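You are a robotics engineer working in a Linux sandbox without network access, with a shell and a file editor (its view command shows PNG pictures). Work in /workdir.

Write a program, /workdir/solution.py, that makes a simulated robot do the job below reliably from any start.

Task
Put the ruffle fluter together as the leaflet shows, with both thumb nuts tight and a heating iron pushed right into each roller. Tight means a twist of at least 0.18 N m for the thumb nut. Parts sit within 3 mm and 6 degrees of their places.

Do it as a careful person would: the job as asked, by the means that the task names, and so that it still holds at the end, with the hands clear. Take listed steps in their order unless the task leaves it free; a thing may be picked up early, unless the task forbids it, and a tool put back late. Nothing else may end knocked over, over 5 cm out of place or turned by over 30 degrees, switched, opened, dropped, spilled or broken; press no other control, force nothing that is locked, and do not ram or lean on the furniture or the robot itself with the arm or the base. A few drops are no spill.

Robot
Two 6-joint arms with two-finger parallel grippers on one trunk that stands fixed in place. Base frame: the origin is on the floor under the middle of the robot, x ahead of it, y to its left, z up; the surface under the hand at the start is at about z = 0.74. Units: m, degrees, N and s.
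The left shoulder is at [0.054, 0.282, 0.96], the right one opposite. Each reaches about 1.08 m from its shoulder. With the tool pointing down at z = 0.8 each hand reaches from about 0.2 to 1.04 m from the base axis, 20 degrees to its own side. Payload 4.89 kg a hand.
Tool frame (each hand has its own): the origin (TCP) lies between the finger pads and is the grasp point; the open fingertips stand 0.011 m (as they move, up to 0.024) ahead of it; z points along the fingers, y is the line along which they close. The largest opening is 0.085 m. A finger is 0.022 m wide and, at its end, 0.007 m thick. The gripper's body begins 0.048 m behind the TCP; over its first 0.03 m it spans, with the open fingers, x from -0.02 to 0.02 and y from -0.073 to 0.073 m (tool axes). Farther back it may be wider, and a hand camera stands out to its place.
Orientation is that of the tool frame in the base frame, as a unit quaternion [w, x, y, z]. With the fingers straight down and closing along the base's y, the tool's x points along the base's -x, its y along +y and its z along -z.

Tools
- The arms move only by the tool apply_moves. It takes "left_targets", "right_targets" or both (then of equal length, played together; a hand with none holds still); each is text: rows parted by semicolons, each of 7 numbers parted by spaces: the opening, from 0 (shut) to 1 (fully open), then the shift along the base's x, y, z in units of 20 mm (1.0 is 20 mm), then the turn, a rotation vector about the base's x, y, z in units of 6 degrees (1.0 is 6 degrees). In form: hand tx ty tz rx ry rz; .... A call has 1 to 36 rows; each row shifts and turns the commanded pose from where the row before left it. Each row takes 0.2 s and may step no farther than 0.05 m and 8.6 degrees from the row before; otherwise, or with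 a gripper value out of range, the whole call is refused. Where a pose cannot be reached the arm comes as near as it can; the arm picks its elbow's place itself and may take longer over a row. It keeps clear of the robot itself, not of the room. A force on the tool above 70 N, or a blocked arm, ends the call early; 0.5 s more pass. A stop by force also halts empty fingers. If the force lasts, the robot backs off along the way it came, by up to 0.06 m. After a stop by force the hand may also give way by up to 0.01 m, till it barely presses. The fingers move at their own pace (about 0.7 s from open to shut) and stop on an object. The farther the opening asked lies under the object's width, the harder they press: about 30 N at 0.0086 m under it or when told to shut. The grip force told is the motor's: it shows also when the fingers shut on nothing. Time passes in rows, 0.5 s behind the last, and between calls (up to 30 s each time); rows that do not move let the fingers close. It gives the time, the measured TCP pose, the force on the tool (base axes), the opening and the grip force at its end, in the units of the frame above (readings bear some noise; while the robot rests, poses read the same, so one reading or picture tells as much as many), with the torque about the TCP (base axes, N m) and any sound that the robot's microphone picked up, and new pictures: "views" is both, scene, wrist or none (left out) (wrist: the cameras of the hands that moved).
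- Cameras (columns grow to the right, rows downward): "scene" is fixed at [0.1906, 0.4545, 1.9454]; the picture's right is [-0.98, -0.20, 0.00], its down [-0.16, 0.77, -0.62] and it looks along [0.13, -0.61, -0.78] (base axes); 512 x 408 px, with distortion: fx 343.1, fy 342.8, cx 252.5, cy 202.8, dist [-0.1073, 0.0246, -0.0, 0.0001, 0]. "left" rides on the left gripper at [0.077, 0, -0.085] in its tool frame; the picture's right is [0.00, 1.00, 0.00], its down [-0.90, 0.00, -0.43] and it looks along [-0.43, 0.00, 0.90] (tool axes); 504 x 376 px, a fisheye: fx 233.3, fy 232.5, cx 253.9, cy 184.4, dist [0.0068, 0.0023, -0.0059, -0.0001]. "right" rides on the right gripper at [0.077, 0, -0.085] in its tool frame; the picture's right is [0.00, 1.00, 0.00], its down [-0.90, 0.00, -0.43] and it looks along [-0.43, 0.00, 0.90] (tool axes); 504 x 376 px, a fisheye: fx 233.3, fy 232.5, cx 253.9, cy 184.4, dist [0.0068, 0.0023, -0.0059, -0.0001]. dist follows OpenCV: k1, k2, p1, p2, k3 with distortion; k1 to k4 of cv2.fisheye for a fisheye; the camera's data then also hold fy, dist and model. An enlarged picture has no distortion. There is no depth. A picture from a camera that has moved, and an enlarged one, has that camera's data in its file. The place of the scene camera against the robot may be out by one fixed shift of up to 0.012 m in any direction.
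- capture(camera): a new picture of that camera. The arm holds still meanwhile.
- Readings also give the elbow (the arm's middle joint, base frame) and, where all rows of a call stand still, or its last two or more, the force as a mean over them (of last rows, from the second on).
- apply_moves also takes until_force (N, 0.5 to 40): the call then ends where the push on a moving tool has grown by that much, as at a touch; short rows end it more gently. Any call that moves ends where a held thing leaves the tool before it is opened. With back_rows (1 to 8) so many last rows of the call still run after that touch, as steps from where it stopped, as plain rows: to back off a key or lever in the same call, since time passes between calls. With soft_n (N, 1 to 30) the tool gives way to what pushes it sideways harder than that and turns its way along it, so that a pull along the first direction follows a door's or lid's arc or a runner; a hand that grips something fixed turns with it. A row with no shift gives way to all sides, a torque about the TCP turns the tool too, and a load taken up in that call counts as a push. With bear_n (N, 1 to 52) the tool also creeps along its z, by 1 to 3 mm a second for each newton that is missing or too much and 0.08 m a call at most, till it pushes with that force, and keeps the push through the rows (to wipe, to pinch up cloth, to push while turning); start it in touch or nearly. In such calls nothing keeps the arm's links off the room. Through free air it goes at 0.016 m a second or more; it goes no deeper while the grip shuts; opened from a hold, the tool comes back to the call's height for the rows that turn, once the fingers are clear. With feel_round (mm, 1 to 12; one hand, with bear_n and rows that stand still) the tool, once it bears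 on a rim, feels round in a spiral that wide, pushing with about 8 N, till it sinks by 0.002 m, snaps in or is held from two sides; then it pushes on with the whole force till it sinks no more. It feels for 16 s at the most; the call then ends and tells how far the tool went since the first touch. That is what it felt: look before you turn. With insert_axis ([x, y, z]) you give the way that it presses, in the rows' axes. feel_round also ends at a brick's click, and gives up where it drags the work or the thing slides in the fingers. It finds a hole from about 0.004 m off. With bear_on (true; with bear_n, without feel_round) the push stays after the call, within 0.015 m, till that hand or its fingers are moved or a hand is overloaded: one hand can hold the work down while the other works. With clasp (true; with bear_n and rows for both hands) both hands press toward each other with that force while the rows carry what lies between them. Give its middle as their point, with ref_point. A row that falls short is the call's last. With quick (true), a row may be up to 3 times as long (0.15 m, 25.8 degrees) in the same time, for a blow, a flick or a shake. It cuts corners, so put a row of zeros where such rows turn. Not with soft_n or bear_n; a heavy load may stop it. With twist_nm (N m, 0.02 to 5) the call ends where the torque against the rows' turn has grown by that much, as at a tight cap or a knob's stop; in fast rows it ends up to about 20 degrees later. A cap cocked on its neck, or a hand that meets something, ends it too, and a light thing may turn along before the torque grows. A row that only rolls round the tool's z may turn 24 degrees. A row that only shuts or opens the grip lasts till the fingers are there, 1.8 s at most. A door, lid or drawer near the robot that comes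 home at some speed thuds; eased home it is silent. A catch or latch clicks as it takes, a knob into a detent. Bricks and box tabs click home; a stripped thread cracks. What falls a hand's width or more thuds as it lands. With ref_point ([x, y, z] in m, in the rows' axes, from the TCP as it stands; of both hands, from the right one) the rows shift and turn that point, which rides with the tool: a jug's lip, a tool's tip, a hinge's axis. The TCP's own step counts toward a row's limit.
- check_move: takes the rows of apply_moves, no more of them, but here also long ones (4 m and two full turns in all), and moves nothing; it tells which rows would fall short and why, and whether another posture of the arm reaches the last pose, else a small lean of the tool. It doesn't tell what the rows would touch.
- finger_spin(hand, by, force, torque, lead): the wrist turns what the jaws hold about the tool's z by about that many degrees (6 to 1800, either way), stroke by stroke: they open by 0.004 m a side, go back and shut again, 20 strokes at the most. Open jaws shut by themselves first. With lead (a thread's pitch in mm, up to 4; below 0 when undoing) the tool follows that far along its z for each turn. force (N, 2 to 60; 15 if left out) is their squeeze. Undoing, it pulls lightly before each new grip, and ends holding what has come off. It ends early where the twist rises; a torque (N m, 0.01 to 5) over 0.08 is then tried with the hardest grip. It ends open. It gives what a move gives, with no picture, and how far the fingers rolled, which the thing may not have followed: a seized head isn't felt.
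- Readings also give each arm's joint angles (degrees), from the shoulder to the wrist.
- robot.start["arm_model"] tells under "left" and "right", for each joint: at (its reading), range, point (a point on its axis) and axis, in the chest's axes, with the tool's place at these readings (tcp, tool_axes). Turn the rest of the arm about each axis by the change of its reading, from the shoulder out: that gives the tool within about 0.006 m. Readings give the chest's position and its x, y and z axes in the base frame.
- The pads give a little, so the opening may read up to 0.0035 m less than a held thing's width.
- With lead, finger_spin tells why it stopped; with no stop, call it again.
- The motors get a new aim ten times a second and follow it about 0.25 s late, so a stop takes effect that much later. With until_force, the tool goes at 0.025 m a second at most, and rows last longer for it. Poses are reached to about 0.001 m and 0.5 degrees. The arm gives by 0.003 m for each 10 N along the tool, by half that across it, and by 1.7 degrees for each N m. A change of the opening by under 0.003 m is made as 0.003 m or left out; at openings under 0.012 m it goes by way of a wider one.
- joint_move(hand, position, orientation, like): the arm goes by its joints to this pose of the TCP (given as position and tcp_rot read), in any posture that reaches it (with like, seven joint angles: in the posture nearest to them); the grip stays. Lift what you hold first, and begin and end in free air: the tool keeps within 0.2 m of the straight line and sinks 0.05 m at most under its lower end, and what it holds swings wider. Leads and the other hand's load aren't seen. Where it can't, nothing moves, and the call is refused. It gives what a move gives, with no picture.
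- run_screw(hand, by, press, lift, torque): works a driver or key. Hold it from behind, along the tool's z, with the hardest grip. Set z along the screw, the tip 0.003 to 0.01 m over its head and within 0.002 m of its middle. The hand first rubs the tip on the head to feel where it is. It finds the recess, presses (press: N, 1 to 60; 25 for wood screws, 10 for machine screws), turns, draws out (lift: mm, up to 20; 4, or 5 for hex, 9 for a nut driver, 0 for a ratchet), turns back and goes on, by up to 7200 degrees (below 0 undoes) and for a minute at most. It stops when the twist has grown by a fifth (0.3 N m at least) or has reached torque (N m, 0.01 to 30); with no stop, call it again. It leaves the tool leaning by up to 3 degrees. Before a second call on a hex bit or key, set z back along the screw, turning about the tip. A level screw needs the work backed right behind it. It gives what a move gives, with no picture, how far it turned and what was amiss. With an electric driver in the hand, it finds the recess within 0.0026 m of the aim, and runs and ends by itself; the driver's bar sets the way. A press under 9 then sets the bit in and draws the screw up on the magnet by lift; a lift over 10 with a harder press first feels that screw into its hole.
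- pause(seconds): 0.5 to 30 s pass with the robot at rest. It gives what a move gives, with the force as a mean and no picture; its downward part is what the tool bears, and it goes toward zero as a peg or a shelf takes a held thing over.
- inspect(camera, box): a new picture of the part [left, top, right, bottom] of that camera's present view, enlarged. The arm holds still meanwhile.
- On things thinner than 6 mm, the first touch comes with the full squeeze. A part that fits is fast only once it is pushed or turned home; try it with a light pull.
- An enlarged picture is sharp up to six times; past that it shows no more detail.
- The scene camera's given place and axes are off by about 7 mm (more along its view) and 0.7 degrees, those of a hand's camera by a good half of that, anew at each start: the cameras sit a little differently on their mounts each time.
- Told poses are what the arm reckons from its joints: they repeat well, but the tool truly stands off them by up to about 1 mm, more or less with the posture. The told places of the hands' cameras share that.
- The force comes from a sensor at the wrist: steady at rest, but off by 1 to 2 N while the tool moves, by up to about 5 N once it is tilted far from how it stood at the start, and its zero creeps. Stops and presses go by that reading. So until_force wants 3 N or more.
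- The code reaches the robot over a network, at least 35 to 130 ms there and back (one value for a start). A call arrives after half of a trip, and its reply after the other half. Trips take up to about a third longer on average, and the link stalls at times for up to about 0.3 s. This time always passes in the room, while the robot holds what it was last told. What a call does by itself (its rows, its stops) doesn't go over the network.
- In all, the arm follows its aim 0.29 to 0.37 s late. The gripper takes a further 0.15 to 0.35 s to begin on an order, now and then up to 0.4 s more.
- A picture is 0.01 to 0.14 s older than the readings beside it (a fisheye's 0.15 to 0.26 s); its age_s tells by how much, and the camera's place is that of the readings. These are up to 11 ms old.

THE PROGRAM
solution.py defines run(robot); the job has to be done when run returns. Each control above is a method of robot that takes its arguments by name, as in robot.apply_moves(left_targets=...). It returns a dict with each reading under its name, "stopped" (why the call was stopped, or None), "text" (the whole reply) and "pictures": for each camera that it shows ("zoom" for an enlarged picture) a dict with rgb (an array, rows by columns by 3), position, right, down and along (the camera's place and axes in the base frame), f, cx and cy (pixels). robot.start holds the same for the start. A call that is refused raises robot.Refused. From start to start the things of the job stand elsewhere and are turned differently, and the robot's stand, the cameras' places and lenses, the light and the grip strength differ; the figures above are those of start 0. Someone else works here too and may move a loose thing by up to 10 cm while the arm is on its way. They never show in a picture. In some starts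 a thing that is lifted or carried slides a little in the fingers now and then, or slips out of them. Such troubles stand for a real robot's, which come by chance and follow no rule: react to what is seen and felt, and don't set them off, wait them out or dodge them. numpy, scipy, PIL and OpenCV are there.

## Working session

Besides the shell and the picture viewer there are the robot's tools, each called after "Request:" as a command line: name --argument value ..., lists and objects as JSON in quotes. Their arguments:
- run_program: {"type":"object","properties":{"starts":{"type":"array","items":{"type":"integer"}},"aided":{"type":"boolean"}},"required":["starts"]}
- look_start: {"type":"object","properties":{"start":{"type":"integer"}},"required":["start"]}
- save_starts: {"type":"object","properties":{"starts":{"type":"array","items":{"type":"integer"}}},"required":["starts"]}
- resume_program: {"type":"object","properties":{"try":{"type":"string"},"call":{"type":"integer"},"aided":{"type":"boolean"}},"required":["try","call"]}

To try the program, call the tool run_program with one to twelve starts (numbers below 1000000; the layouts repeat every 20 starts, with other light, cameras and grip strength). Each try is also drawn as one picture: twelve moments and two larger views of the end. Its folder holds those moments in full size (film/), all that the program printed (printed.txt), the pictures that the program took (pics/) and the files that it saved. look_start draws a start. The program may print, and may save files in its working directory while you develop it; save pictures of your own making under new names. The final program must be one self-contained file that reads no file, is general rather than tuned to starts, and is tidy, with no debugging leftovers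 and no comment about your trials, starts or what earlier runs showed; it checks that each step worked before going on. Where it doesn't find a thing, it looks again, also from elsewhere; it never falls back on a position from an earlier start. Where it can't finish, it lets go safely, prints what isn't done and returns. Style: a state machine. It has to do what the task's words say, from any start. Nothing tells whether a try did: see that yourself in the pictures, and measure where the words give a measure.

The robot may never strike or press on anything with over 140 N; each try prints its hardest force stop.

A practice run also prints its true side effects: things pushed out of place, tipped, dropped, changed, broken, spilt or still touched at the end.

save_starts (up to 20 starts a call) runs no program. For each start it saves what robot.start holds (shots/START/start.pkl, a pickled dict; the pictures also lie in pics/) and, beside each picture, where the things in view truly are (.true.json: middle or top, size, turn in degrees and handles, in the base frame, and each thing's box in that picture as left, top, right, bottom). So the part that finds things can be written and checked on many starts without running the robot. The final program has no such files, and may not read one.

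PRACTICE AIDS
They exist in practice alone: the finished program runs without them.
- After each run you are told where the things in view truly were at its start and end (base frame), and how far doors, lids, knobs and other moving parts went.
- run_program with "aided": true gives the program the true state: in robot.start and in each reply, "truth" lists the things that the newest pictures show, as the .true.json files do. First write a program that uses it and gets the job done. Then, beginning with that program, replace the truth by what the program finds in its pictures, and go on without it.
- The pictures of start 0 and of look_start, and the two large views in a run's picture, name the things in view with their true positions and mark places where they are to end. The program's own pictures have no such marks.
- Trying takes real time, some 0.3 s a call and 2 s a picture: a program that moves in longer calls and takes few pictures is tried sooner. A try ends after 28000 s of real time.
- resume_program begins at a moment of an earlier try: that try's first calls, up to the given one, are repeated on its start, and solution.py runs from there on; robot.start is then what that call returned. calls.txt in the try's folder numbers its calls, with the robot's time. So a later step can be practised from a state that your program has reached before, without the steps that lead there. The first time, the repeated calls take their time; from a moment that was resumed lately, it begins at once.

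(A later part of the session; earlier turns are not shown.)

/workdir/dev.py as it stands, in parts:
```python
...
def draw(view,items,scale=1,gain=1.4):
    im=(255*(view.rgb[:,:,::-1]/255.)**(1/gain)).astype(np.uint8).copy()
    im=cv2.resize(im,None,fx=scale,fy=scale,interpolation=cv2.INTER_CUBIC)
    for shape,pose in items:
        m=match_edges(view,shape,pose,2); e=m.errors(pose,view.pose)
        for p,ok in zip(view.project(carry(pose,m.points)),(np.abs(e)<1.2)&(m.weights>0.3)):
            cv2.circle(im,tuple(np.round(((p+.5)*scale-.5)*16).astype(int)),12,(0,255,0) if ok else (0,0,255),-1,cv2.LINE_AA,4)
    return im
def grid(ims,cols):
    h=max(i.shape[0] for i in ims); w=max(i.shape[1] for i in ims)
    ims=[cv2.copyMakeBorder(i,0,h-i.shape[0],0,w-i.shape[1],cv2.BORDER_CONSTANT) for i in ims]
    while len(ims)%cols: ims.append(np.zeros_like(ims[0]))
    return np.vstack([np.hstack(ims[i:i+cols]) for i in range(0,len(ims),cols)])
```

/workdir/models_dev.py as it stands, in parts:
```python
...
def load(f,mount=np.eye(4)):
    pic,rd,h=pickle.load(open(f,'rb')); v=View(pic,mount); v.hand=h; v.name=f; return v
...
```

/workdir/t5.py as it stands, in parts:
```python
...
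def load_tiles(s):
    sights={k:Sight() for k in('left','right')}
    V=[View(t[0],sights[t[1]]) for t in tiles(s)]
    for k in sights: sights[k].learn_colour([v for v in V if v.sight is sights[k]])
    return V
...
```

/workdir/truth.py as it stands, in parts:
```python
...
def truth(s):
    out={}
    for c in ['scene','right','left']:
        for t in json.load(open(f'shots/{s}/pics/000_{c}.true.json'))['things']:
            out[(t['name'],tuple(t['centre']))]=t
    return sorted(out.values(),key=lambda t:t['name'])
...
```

```bash
cd /workdir && cat src/e_arm.py src/f_scene.py dev.py t5.py t6.py t7.py
```

```text
# ---------------------------------------------------------------- arms

DOWN = np.diag([-1.0, 1.0, -1.0])


def tool_axes(yaw, lean):
    """Fingers down, turned by yaw (degrees) and then leant by the rotation vector `lean`."""
    return Rotation.from_rotvec(lean).as_matrix() @ turn(Z, yaw)[:3, :3] @ DOWN


class Arm:
    """One arm with its gripper and camera."""

    LONGEST, SHORTEST, OFFSET, WRIST, HAND = 0.812, 0.2, 0.134, 0.1, 0.242

    def __init__(self, robot, side):
        self.robot, self.side = robot, side
        self.sign = 1 if side == "left" else -1
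        self.base = np.add(robot.start["chest position"], robot.start["arm_model"][side]["point"][0])
        self.home = make_pose(DOWN, (0.42, self.sign * 0.58, 1.1))
        self.lens = robot.start["pictures"][side]
        self.sight = Sight()
        self.told_camera = CAMERA
        self.asked = FULL_OPENING
        self.still = False
        self.read(robot.start)

    def read(self, reply):
        w, x, y, z = reply[self.side + "_tcp_rot"]
        self.pose = make_pose(Rotation.from_quat([x, y, z, w]).as_matrix(), reply[self.side + "_position"])
        self.force = np.array(reply[self.side + "_force"])
        self.torque = np.array(reply[self.side + "_ft_torque"])
        self.opening = reply[self.side + "_grip_width"]
        return reply

    def linkage(self, pose):
        """The middles of the two inner wrist joints, and the roll and bend (degrees), at a tool pose."""
        outer = pose[:3, 3] - self.HAND * pose[:3, 2]
        pan = np.radians(self.bearing(outer))
        across = np.array([-np.sin(pan), np.cos(pan), 0])
        forward = unit(np.cross(pose[:3, 2], across))
        middle = outer - self.WRIST * forward
        roll = np.degrees(np.arctan2(pose[:3, 1] @ forward, -pose[:3, 0] @ forward))
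        return middle, middle + self.sign * self.OFFSET * across, roll, angle_between(pose[:3, 2], across) - 90

    def slack(self, pose):
        """How far (m) the pose lies inside the arm's range; negative if outside."""
        _, inner, roll, bend = self.linkage(pose)
        span = np.linalg.norm(inner - self.base)
        return min(self.LONGEST - span, span - self.SHORTEST, (170 - abs(roll)) * 2 * MM, (65 - abs(bend)) * 2 * MM)

    def bodies(self, pose, opening):
        """The gripper and the wrist at a tool pose."""
        return [(gripper_shape(round(min(opening, FULL_OPENING) / MM)), pose),
                *((joint_shape(), shift(*joint)) for joint in self.linkage(pose)[:2])]

    def bearing(self, place):
        """The direction (degrees) in which the arm stretches to that place."""
        out = (np.asarray(place) - self.base)[:2]
        return heading(out) + self.sign * np.degrees(np.arcsin(min(1, self.OFFSET / np.linalg.norm(out))))

    def yaw_and_lean(self, pose):
        lean = unit(np.cross(-Z, pose[:3, 2])) * np.radians(angle_between(-Z, pose[:3, 2]))
        yaw = heading(-Rotation.from_rotvec(-lean).apply(pose[:3, 0]))
        roll = self.linkage(pose)[2]
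        near = self.bearing(pose[:3, 3] - self.HAND * pose[:3, 2]) - roll
        return near + (yaw - near + 180) % 360 - 180, lean

    def way(self, start, end, step):
        """Poses from start to end on a straight line, turning so that the wrist stays in its range."""
        (yaw0, lean0), (yaw1, lean1) = self.yaw_and_lean(start), self.yaw_and_lean(end)
        degrees = abs(yaw1 - yaw0) + np.degrees(np.linalg.norm(lean1 - lean0))
        n = int(max(gap(start, end)[0] / step, degrees / 8)) + 1
        return [make_pose(tool_axes(yaw0 + s * (yaw1 - yaw0), lean0 + s * (lean1 - lean0)),
                          start[:3, 3] + s * (end[:3, 3] - start[:3, 3])) for s in np.arange(1, n + 1) / n]

    def play(self, poses, **options):
        """Runs through the poses. Gives the reason if the robot stopped on the way."""
        rows, last = [], self.pose
        for pose in poses:
            spin = Rotation.from_matrix(pose[:3, :3] @ last[:3, :3].T).as_rotvec(degrees=True)
            row = (self.asked / FULL_OPENING, *(pose[:3, 3] - last[:3, 3]) / 0.02, *spin / 6)
            rows.append(" ".join(f"{v:.5f}" for v in row))
            last = pose
        self.still = False
        for first in range(0, len(rows), 36):
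            targets = {self.side + "_targets": ";".join(rows[first:first + 36])}
            stopped = self.read(self.robot.apply_moves(**targets, **options))["stopped"]
            if stopped:
                return stopped
        return None

    def move(self, *waypoints, step=0.04, **options):
        poses, last = [], self.pose
        for waypoint in waypoints:
            poses += self.way(last, waypoint, step)
            last = waypoint
        return self.play(poses, **options)

    def go(self, *waypoints, step=0.04):
        """A move through free air."""
        stopped = self.move(*waypoints, step=step)
        if not stopped and gap(self.pose, waypoints[-1])[0] > 5 * MM:
            stopped = self.move(waypoints[-1], step=step)
        if stopped:
            raise Trouble(f"the {self.side} hand was stopped: {stopped}")
        if gap(self.pose, waypoints[-1])[0] > 8 * MM:
            raise Trouble(f"the {self.side} hand fell short of its aim")

    def feel(self, pose, force):
        """A slow move that ends at a touch. Gives the reason if it ended early."""
        return self.move(pose, step=5 * MM, until_force=force)

    def trim(self, pose, within=0.4 * MM):
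        """Goes to a pose close by and takes out the small error that the joints' friction leaves."""
        for _ in range(4):
            distance, angle = gap(self.pose, pose)
            if distance < within and angle < 0.3:
                return
            self.go(pose, step=0.01)

    def set_opening(self, opening):
        self.asked = float(np.clip(opening, 0, FULL_OPENING))
        self.play([self.pose] * 3)

    def rest(self):
        if not self.still:
            self.read(self.robot.pause(seconds=0.6))
            self.still = True

    def camera(self, pose):
        return pose @ self.told_camera @ self.sight.mount

    def look(self, point, radius):
        """An enlarged picture of the ball of that radius round the point."""
        self.rest()
        local = carry(inverse(self.camera(self.pose)), point)
        off_axis = np.radians(angle_between(Z, local))
        centre = (self.lens["cx"], self.lens["cy"]) + self.lens["f"] * off_axis * unit(local[:2])
        half = max(42, self.lens["f"] * np.arctan(radius / np.linalg.norm(local)))
        size = np.array(self.lens["rgb"].shape[1::-1])
        centre = np.clip(centre, 40, size - 40)
        box = np.r_[np.maximum(centre - half, 0), np.minimum(centre + half, size)]
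        reply = self.robot.inspect(camera=self.side, box=[int(round(v)) for v in box])
        view = View(reply["pictures"]["zoom"], self.sight)
        self.told_camera = make_pose(CAMERA[:3, :3], carry(inverse(self.pose), view.told[:3, 3]))
        view.gripper = self.bodies(self.pose, self.opening)[0]
        return view

    def viewpoint(self, point, distance, slant, azimuth=0):
        """The tool pose from which the camera sees the point from that distance, clear of the fingers,
        on a ray that leaves the vertical by `slant`, towards `azimuth` off the arm's own bearing."""
        facing = turn(Z, self.bearing(point) + azimuth)
        axes = (facing @ turn(Y, 9.5 - slant))[:3, :3] @ DOWN
        return make_pose(axes, point - distance * carry(facing @ turn(Y, -slant), -Z) - axes @ CAMERA[:3, 3])


# ---------------------------------------------------------------- what is on the table

LYING = (3, 3, 0.5, 0.3, 0.3, 6)    # leeway of a thing that lies flat on a known level
ANYHOW = (4, 4, 8, 8, 8, 8)


@dataclass(eq=False)
class Thing:
    kind: Kind
    pose: np.ndarray
    share: float = 1.0
    merit: float = 0.0

    @property
    def body(self):
        return self.kind.shape, self.pose

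    @property
    def middle(self):
        return carry(self.pose, self.kind.shape.middle)


def lying_on(kind, up, level, middle, yaw):
    return shift(middle[0], middle[1], level) @ turn(Z, yaw) @ kind.resting(up)


def search(view, kind, level, ups):
    """Fits the kind, lying on that level, to each patch of its colour and about its size."""
    shape = kind.shape
    narrow, wide, long = np.sort(shape.size)
    slender, rough = long > 2 * wide, max(1.5 * MM, shape.radius / 25)
    for middle, direction, length, width in view.patches(kind.tints, level + shape.size[2] / 2, 2 * long):
        if length < 0.45 * long or width < 0.3 * narrow:
            continue
        if slender and length > 1.8 * width:
            yaws = direction + np.array([0, -3, 3, 180, 177, 183])
        else:
            yaws = np.arange(0, 360, 360 if kind is NUT and len(ups) == 1 else np.degrees(2.2 * rough / shape.radius))
        slide = abs(length - long) / 2 + 0.25 * wide
        fit = best(best_fit([view], shape, [lying_on(kind, up, level, middle, yaw) for yaw in yaws],
                            LYING, slide, rough) for up in ups)
        t = Thing(kind, fit.pose, fit.share, fit.merit); t.out=view.stands_out(t.body,kind.tints)
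        yield t


import glob,pickle,time,sys
for _f in sorted(glob.glob('/workdir/src/*.py')): exec(compile(open(_f).read(),_f,'exec'))
from tl import tiles
from truth import truth
def draw(view,items,scale=1,gain=1.4):
    im=(255*(view.rgb[:,:,::-1]/255.)**(1/gain)).astype(np.uint8).copy()
    im=cv2.resize(im,None,fx=scale,fy=scale,interpolation=cv2.INTER_CUBIC)
    for shape,pose in items:
        m=match_edges(view,shape,pose,2); e=m.errors(pose,view.pose)
        for p,ok in zip(view.project(carry(pose,m.points)),(np.abs(e)<1.2)&(m.weights>0.3)):
            cv2.circle(im,tuple(np.round(((p+.5)*scale-.5)*16).astype(int)),12,(0,255,0) if ok else (0,0,255),-1,cv2.LINE_AA,4)
    return im
def grid(ims,cols):
    h=max(i.shape[0] for i in ims); w=max(i.shape[1] for i in ims)
    ims=[cv2.copyMakeBorder(i,0,h-i.shape[0],0,w-i.shape[1],cv2.BORDER_CONSTANT) for i in ims]
    while len(ims)%cols: ims.append(np.zeros_like(ims[0]))
    return np.vstack([np.hstack(ims[i:i+cols]) for i in range(0,len(ims),cols)])
from dev import *
def load_tiles(s):
    sights={k:Sight() for k in('left','right')}
    V=[View(t[0],sights[t[1]]) for t in tiles(s)]
    for k in sights: sights[k].learn_colour([v for v in V if v.sight is sights[k]])
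    return V
if __name__=='__main__':
    COL=np.array([(40,40,40),(0,128,255),(0,0,255),(0,255,255),(0,160,0),(220,220,220),(120,60,160)],np.uint8)
    ims=[]
    for s,ks in((15,(1,4,7)),(9,(4,7,6)),(17,(4,6,1)),(2,(1,6,7))):
        V=load_tiles(s); print(V[0].sight.table_colour,V[-1].sight.table_colour)
        ims+=[COL[V[k].tints] for k in ks]
    cv2.imwrite('v/a.png',cv2.resize(grid(ims,4),None,fx=.9,fy=.9,interpolation=cv2.INTER_AREA))
from t5 import *
NAMES={'half bearing':HALF,'double bearing':DOUBLE,'rubber buffer':BUFFER,'plain roller':PLAIN,'crank roller':PLAIN,'heating iron':IRON,'fluter yoke':YOKE,'feed block':FEED,'thumb nut':NUT}
import collections
good=collections.defaultdict(list); bad=collections.defaultdict(list); tm=collections.Counter(); FRS={}
for s in map(int,sys.argv[1:]):
    V=load_tiles(s); T=truth(s); t0=time.time()
    fr=max((t for v in V for t in search(v,FRAME,.74,[Z])),key=lambda t:t.merit); tm['frame']+=time.time()-t0
    if fr.share<.6: print(s,'frame',np.round(fr.pose[:2,3],3),round(heading(fr.pose[:3,0]),1),round(fr.share,2))
    for v in V: v.hiders=[fr.body]
    for kind,level in((PLAIN,.76),(YOKE,.74),(FEED,.74),(IRON,.767),(NUT,.74),(HALF,.74),(DOUBLE,.74),(BUFFER,.74)):
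        t0=time.time(); C=[t for v in V for t in search(v,kind,level,kind.ups[:kind.usual])]; tm[kind.name]+=time.time()-t0
        used=set()
        for t in T:
            if NAMES[t['name']] is kind:
                near=[c for c in C if np.linalg.norm((c.middle-t['centre'])[:2])<(0.035 if t['name']=='crank roller' else .013)]; used|=set(map(id,near))
                if not near: print('  MISS',s,t['name'],t['centre']); continue
                c=max(near,key=lambda c:c.merit); good[kind.name].append((c.share,c.out,s))
                dy=(heading(c.pose[:3,0])-t['yaw']+90)%180-90
                if kind is not NUT and (abs(dy)>3 or (kind is HALF and (c.pose[2,2]<0)!=(t['tilt']>90))): print('  ODD',s,t['name'],t['centre'],round(dy,1),round(c.pose[2,2],1),t['tilt'],round(c.share,2))
        bad[kind.name]+=[(c.share,c.out,s,*c.middle[:2]) for c in C if id(c) not in used]
pickle.dump((dict(good),dict(bad)),open(f'/tmp/gb{sys.argv[1]}.pkl','wb'))
print({k:round(v,1) for k,v in tm.items()})
from dev import *
G=[pickle.load(open(f'/tmp/gb{k}.pkl','rb')) for k in(0,10)]; ims=[]
for k in G[0][0]:
    im=np.zeros((330,330,3),np.uint8)
    for g in np.arange(0,1.01,.2): cv2.line(im,(int(g*300),0),(int(g*300),330),(60,60,60)); cv2.line(im,(0,int(300-g*280)),(330,int(300-g*280)),(60,60,60))
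    for j,col in((1,(0,0,255)),(0,(0,255,0))):
        for g in G:
            for r in g[j].get(k,[]): cv2.circle(im,(int(r[0]*300),int(300-max(r[1],-.1)*280)),2,col,-1)
    cv2.putText(im,k,(5,15),0,.5,(255,255,255)); ims.append(im)
    print(k,[np.round(r,2).tolist() for r in sorted(sum((g[1].get(k,[]) for g in G),[]),key=lambda r:-r[0]*r[1])[:3]])
cv2.imwrite('v/a.png',grid(ims,4))
```

View /workdir/start0/pics/000_scene.png

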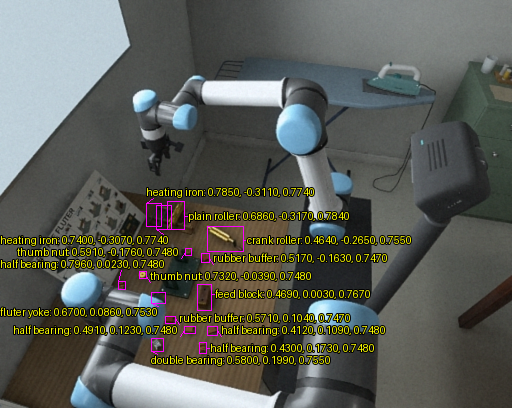

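```bash
cd /workdir && cat truth.py tl.py t_survey.py t8.py && ls runs v && ls runs/013_start11 && python3 -c "
from truth import truth
for t in truth(0): print(t)
"; python3 - <<'E'
import pickle
s=pickle.load(open('/workdir/shots/0/start.pkl','rb'))
print(s.keys()); print({k:(v if k!='rgb' else v.shape) for k,v in s['pictures']['left'].items()}); print(s['text'][:1500])
E
```

```text
import json,glob
def truth(s):
    out={}
    for c in ['scene','right','left']:
        for t in json.load(open(f'shots/{s}/pics/000_{c}.true.json'))['things']:
            out[(t['name'],tuple(t['centre']))]=t
    return sorted(out.values(),key=lambda t:t['name'])
if __name__=='__main__':
    import collections
    by=collections.defaultdict(list)
    for s in range(20):
        T=truth(s)
        print(s,len(T))
        for t in T: by[t['name']].append((s,t))
    for n,l in by.items():
        import numpy as np
        C=np.array([t['centre'] for s,t in l])
        print(n,len(l),C.min(0),C.max(0),set(tuple(t['size']) for s,t in l),collections.Counter(t['tilt'] for s,t in l), set(k for s,t in l for k in t))
    for n in ['crank roller','plain roller','heating iron','feed block','fluter yoke']:
        for s,t in by[n]: print(n,s,t['centre'],t['yaw'],t['tilt'])
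import pickle,sys,glob,numpy as np,cv2
def tiles(s): return pickle.load(open(glob.glob(f'/workdir/runs/01[123]_start{s}/tiles.pkl')[0],'rb'))
import pickle
def run(robot):
    arms={s:Arm(robot,s) for s in('left','right')}
    out=[]; orig=robot.inspect
    class R:
        def __getattr__(s,k): return getattr(robot,k)
        def inspect(s,**k):
            r=orig(**k); s.last=r['pictures']['zoom']; return r
    rr=R()
    for a in arms.values(): a.robot=rr
    home=lambda a:make_pose(DOWN,(0.42,a.sign*0.58,1.1))
    arms['left'].go(home(arms['left']))
    for side,ys in(('right',(-0.31,-0.07)),('left',(0.17,0.41))):
        a=arms[side]
        for y,xs in zip(ys,((0.43,0.67,0.91),(0.91,0.67,0.43))):
            for x in xs:
                P=np.array([x,y,0.75]); T=a.steepest_viewpoint(P,0.40)
                a.go(T); v=a.look(P,0.15); out.append((rr.last,side,a.pose,P))
                o,i,roll,bend=a.linkage(a.pose)
                print(side,x,y,np.round(a.pose[:3,3],3),round(roll,1),round(bend,1),round(np.linalg.norm(i-a.base),3),[l for l in a.text.split('\n') if l.startswith(side+'_joint')]) if 0 else None
        a.go(home(a))
    pickle.dump(out,open('tiles.pkl','wb'))
from dev import *
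st=pickle.load(open('shots/0/start.pkl','rb'))
class R: start=st
for side in('left','right'):
    a=Arm(R,side)
    for yaw in(-160,-90,0,90,160):
        for lean in((0,0,0),(0.5,0,0),(0,0.6,0),(.5,-.5,0)):
            T=make_pose(tool_axes(yaw,lean),(0.6,0,0.8)); y,l=a.yaw_and_lean(T); print(side,yaw,lean,round(y),round(a.linkage(T)[2]),round(a.bearing(T[:3,3]-.242*T[:3,2])),end=' | ') if lean[0] and lean[1] or not any(lean) else 0
        print()
print([ (k.name,len(k.grips),len(k.shape.ribs)) for k in(FRAME,RACK,HALF,CRANK,YOKE,NUT,IRON)],len(gripper_shape(30).ribs))
runs:
002_start1
003_start0
004_start0
005_start0
006_start0
007_start0
008_start0
009_start0
010_start0
011_start0
011_start1
012_start10
012_start2
012_start3
012_start4
012_start5
012_start6
012_start7
012_start8
012_start9
013_start11
013_start12
013_start13
013_start14
013_start15
013_start16
013_start17
013_start18
013_start19

v:
F.pkl
a.png
b.png
leaf1.png
leaf2.png
leaf3.png
m.png
m2.png
m3.png
mount0.pkl
o0.png
o1.png
starts0.png
starts1.png
starts2.png
starts3.png
starts4.png
t0.png
t1.png
calls.txt
film
film.png
pics
printed.txt
solution.py
tiles.pkl
{'name': 'crank roller', 'centre': [0.464, -0.265, 0.755], 'size': [0.183, 0.029, 0.049], 'yaw': 154.0, 'tilt': 9, 'foot_top_z': [0.716, 0.794], 'box': [10, 56, 46, 140]}
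{'name': 'double bearing', 'centre': [0.665, 0.275, 0.755], 'size': [0.019, 0.032, 0.03], 'yaw': -117.0, 'tilt': 0, 'foot_top_z': [0.74, 0.77], 'box': [251, 165, 270, 190]}
{'name': 'double bearing', 'centre': [0.58, 0.199, 0.755], 'size': [0.019, 0.032, 0.03], 'yaw': 52.0, 'tilt': 0, 'foot_top_z': [0.74, 0.77], 'box': [206, 119, 227, 144]}
{'name': 'feed block', 'centre': [0.469, 0.003, 0.767], 'size': [0.072, 0.03, 0.054], 'yaw': 94.0, 'tilt': 0, 'foot_top_z': [0.74, 0.794], 'box': [79, 62, 135, 95]}
{'name': 'fluter yoke', 'centre': [0.67, 0.086, 0.753], 'size': [0.14, 0.054, 0.027], 'yaw': -121.0, 'tilt': 0, 'foot_top_z': [0.74, 0.767], 'box': [130, 146, 201, 205]}
{'name': 'half bearing', 'centre': [0.43, 0.173, 0.748], 'size': [0.019, 0.032, 0.016], 'yaw': 23.0, 'tilt': 0, 'foot_top_z': [0.74, 0.756], 'box': [186, 34, 212, 55]}
{'name': 'half bearing', 'centre': [0.412, 0.109, 0.748], 'size': [0.019, 0.032, 0.016], 'yaw': -59.0, 'tilt': 180, 'foot_top_z': [0.74, 0.756], 'box': [149, 27, 175, 52]}
{'name': 'half bearing', 'centre': [0.796, 0.023, 0.748], 'size': [0.019, 0.032, 0.016], 'yaw': 28.0, 'tilt': 0, 'foot_top_z': [0.74, 0.756], 'box': [139, 221, 153, 234]}
{'name': 'half bearing', 'centre': [0.491, 0.123, 0.748], 'size': [0.019, 0.032, 0.016], 'yaw': -82.0, 'tilt': 180, 'foot_top_z': [0.74, 0.756], 'box': [162, 71, 182, 93]}
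{'name': 'heating iron', 'centre': [0.74, -0.307, 0.774], 'size': [0.126, 0.014, 0.014], 'yaw': -95.0, 'tilt': 15, 'foot_top_z': [0.765, 0.782], 'box': [27, 203, 56, 213]}
{'name': 'heating iron', 'centre': [0.785, -0.311, 0.774], 'size': [0.126, 0.014, 0.014], 'yaw': -95.0, 'tilt': 15, 'foot_top_z': [0.765, 0.782], 'box': [32, 216, 61, 227]}
{'name': 'plain roller', 'centre': [0.686, -0.317, 0.784], 'size': [0.144, 0.029, 0.029], 'yaw': -95.0, 'tilt': 0, 'foot_top_z': [0.77, 0.799], 'box': [14, 183, 47, 199]}
{'name': 'rubber buffer', 'centre': [0.517, -0.163, 0.747], 'size': [0.019, 0.032, 0.014], 'yaw': -135.0, 'tilt': 0, 'foot_top_z': [0.74, 0.754], 'box': [51, 104, 66, 124]}
{'name': 'rubber buffer', 'centre': [0.571, 0.104, 0.747], 'size': [0.019, 0.032, 0.014], 'yaw': 99.0, 'tilt': 0, 'foot_top_z': [0.74, 0.754], 'box': [156, 117, 174, 137]}
{'name': 'thumb nut', 'centre': [0.732, -0.039, 0.748], 'size': [0.026, 0.025, 0.016], 'yaw': -93.0, 'tilt': 0, 'foot_top_z': [0.74, 0.756], 'box': [112, 198, 124, 211]}
{'name': 'thumb nut', 'centre': [0.591, -0.176, 0.748], 'size': [0.026, 0.025, 0.016], 'yaw': 46.0, 'tilt': 0, 'foot_top_z': [0.74, 0.756], 'box': [54, 141, 65, 154]}
dict_keys(['stopped', 'text', 'clock', 'left_position', 'left_tcp_rot', 'left_force', 'left_ft_torque', 'left_grip_width', 'left_grasp_force', 'left_joint angles', 'left_elbow', 'right_position', 'right_tcp_rot', 'right_force', 'right_ft_torque', 'right_grip_width', 'right_grasp_force', 'right_joint angles', 'right_elbow', 'chest position', 'chest axes', 'pictures', 'arm_model'])
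{'position': array([0.4941, 0.2647, 1.1392]), 'right': array([-3.3e-03,  1.0e+00,  6.0e-04]), 'down': array([0.9032, 0.0027, 0.4292]), 'along': array([ 0.4292,  0.002 , -0.9032]), 'f': 233.3, 'cx': 253.9, 'cy': 184.4, 'fy': 232.5, 'dist': array([ 0.0068,  0.0023, -0.0059, -0.0001]), 'model': 'fisheye', 'age_s': 0.184, 'rgb': (376, 504, 3)}
clock: 0.0
left_position: [0.5711, 0.2643, 1.0536]
left_tcp_rot: [0.0, -0.001, 1.0, 0.0]
left_force: [0.0, 0.0, 0.0]
left_ft_torque: [0.0, 0.0, 0.0]
left_grip_width: 0.0852
left_grasp_force: 0.0
left_joint angles: [2.4, 4.8, 0.0, 98.2, 102.9, 90.0, 2.5]
left_elbow: [0.0951, 0.4122, 1.3841]
right_position: [0.6985, -0.3496, 1.0497]
right_tcp_rot: [0.001, -0.001, 1.0, -0.002]
right_force: [0.0, 0.0, 0.0]
right_ft_torque: [0.0, 0.0, 0.0]
right_grip_width: 0.0852
right_grasp_force: 0.0
right_joint angles: [-5.7, 19.5, 0.0, 80.6, 100.2, 90.2, -5.8]
right_elbow: [0.202, -0.427, 1.3608]
chest position: [0.0001, 0.0002, 0.96]
chest axes: [[1.0, 0.0004, 0.0], [-0.0004, 1.0, 0.0], [0.0, 0.0, 1.0]]
```

```bash
cd /workdir && cat > t9.py <<'E'
from t5 import *
V=load_tiles(int(sys.argv[1]))
ims=[draw(v,[]) for v in V]
cv2.imwrite('v/a.png',cv2.resize(grid(ims,4),None,fx=.7,fy=.7,interpolation=cv2.INTER_AREA))
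E
python3 t9.py 0; python3 -c "
import cv2
for k in (1,2,3): print(cv2.imread(f'/workdir/v/leaf{k}.png').shape)"
```

```text
(1008, 1512, 3)
(1008, 1512, 3)
(1008, 1008, 3)
```

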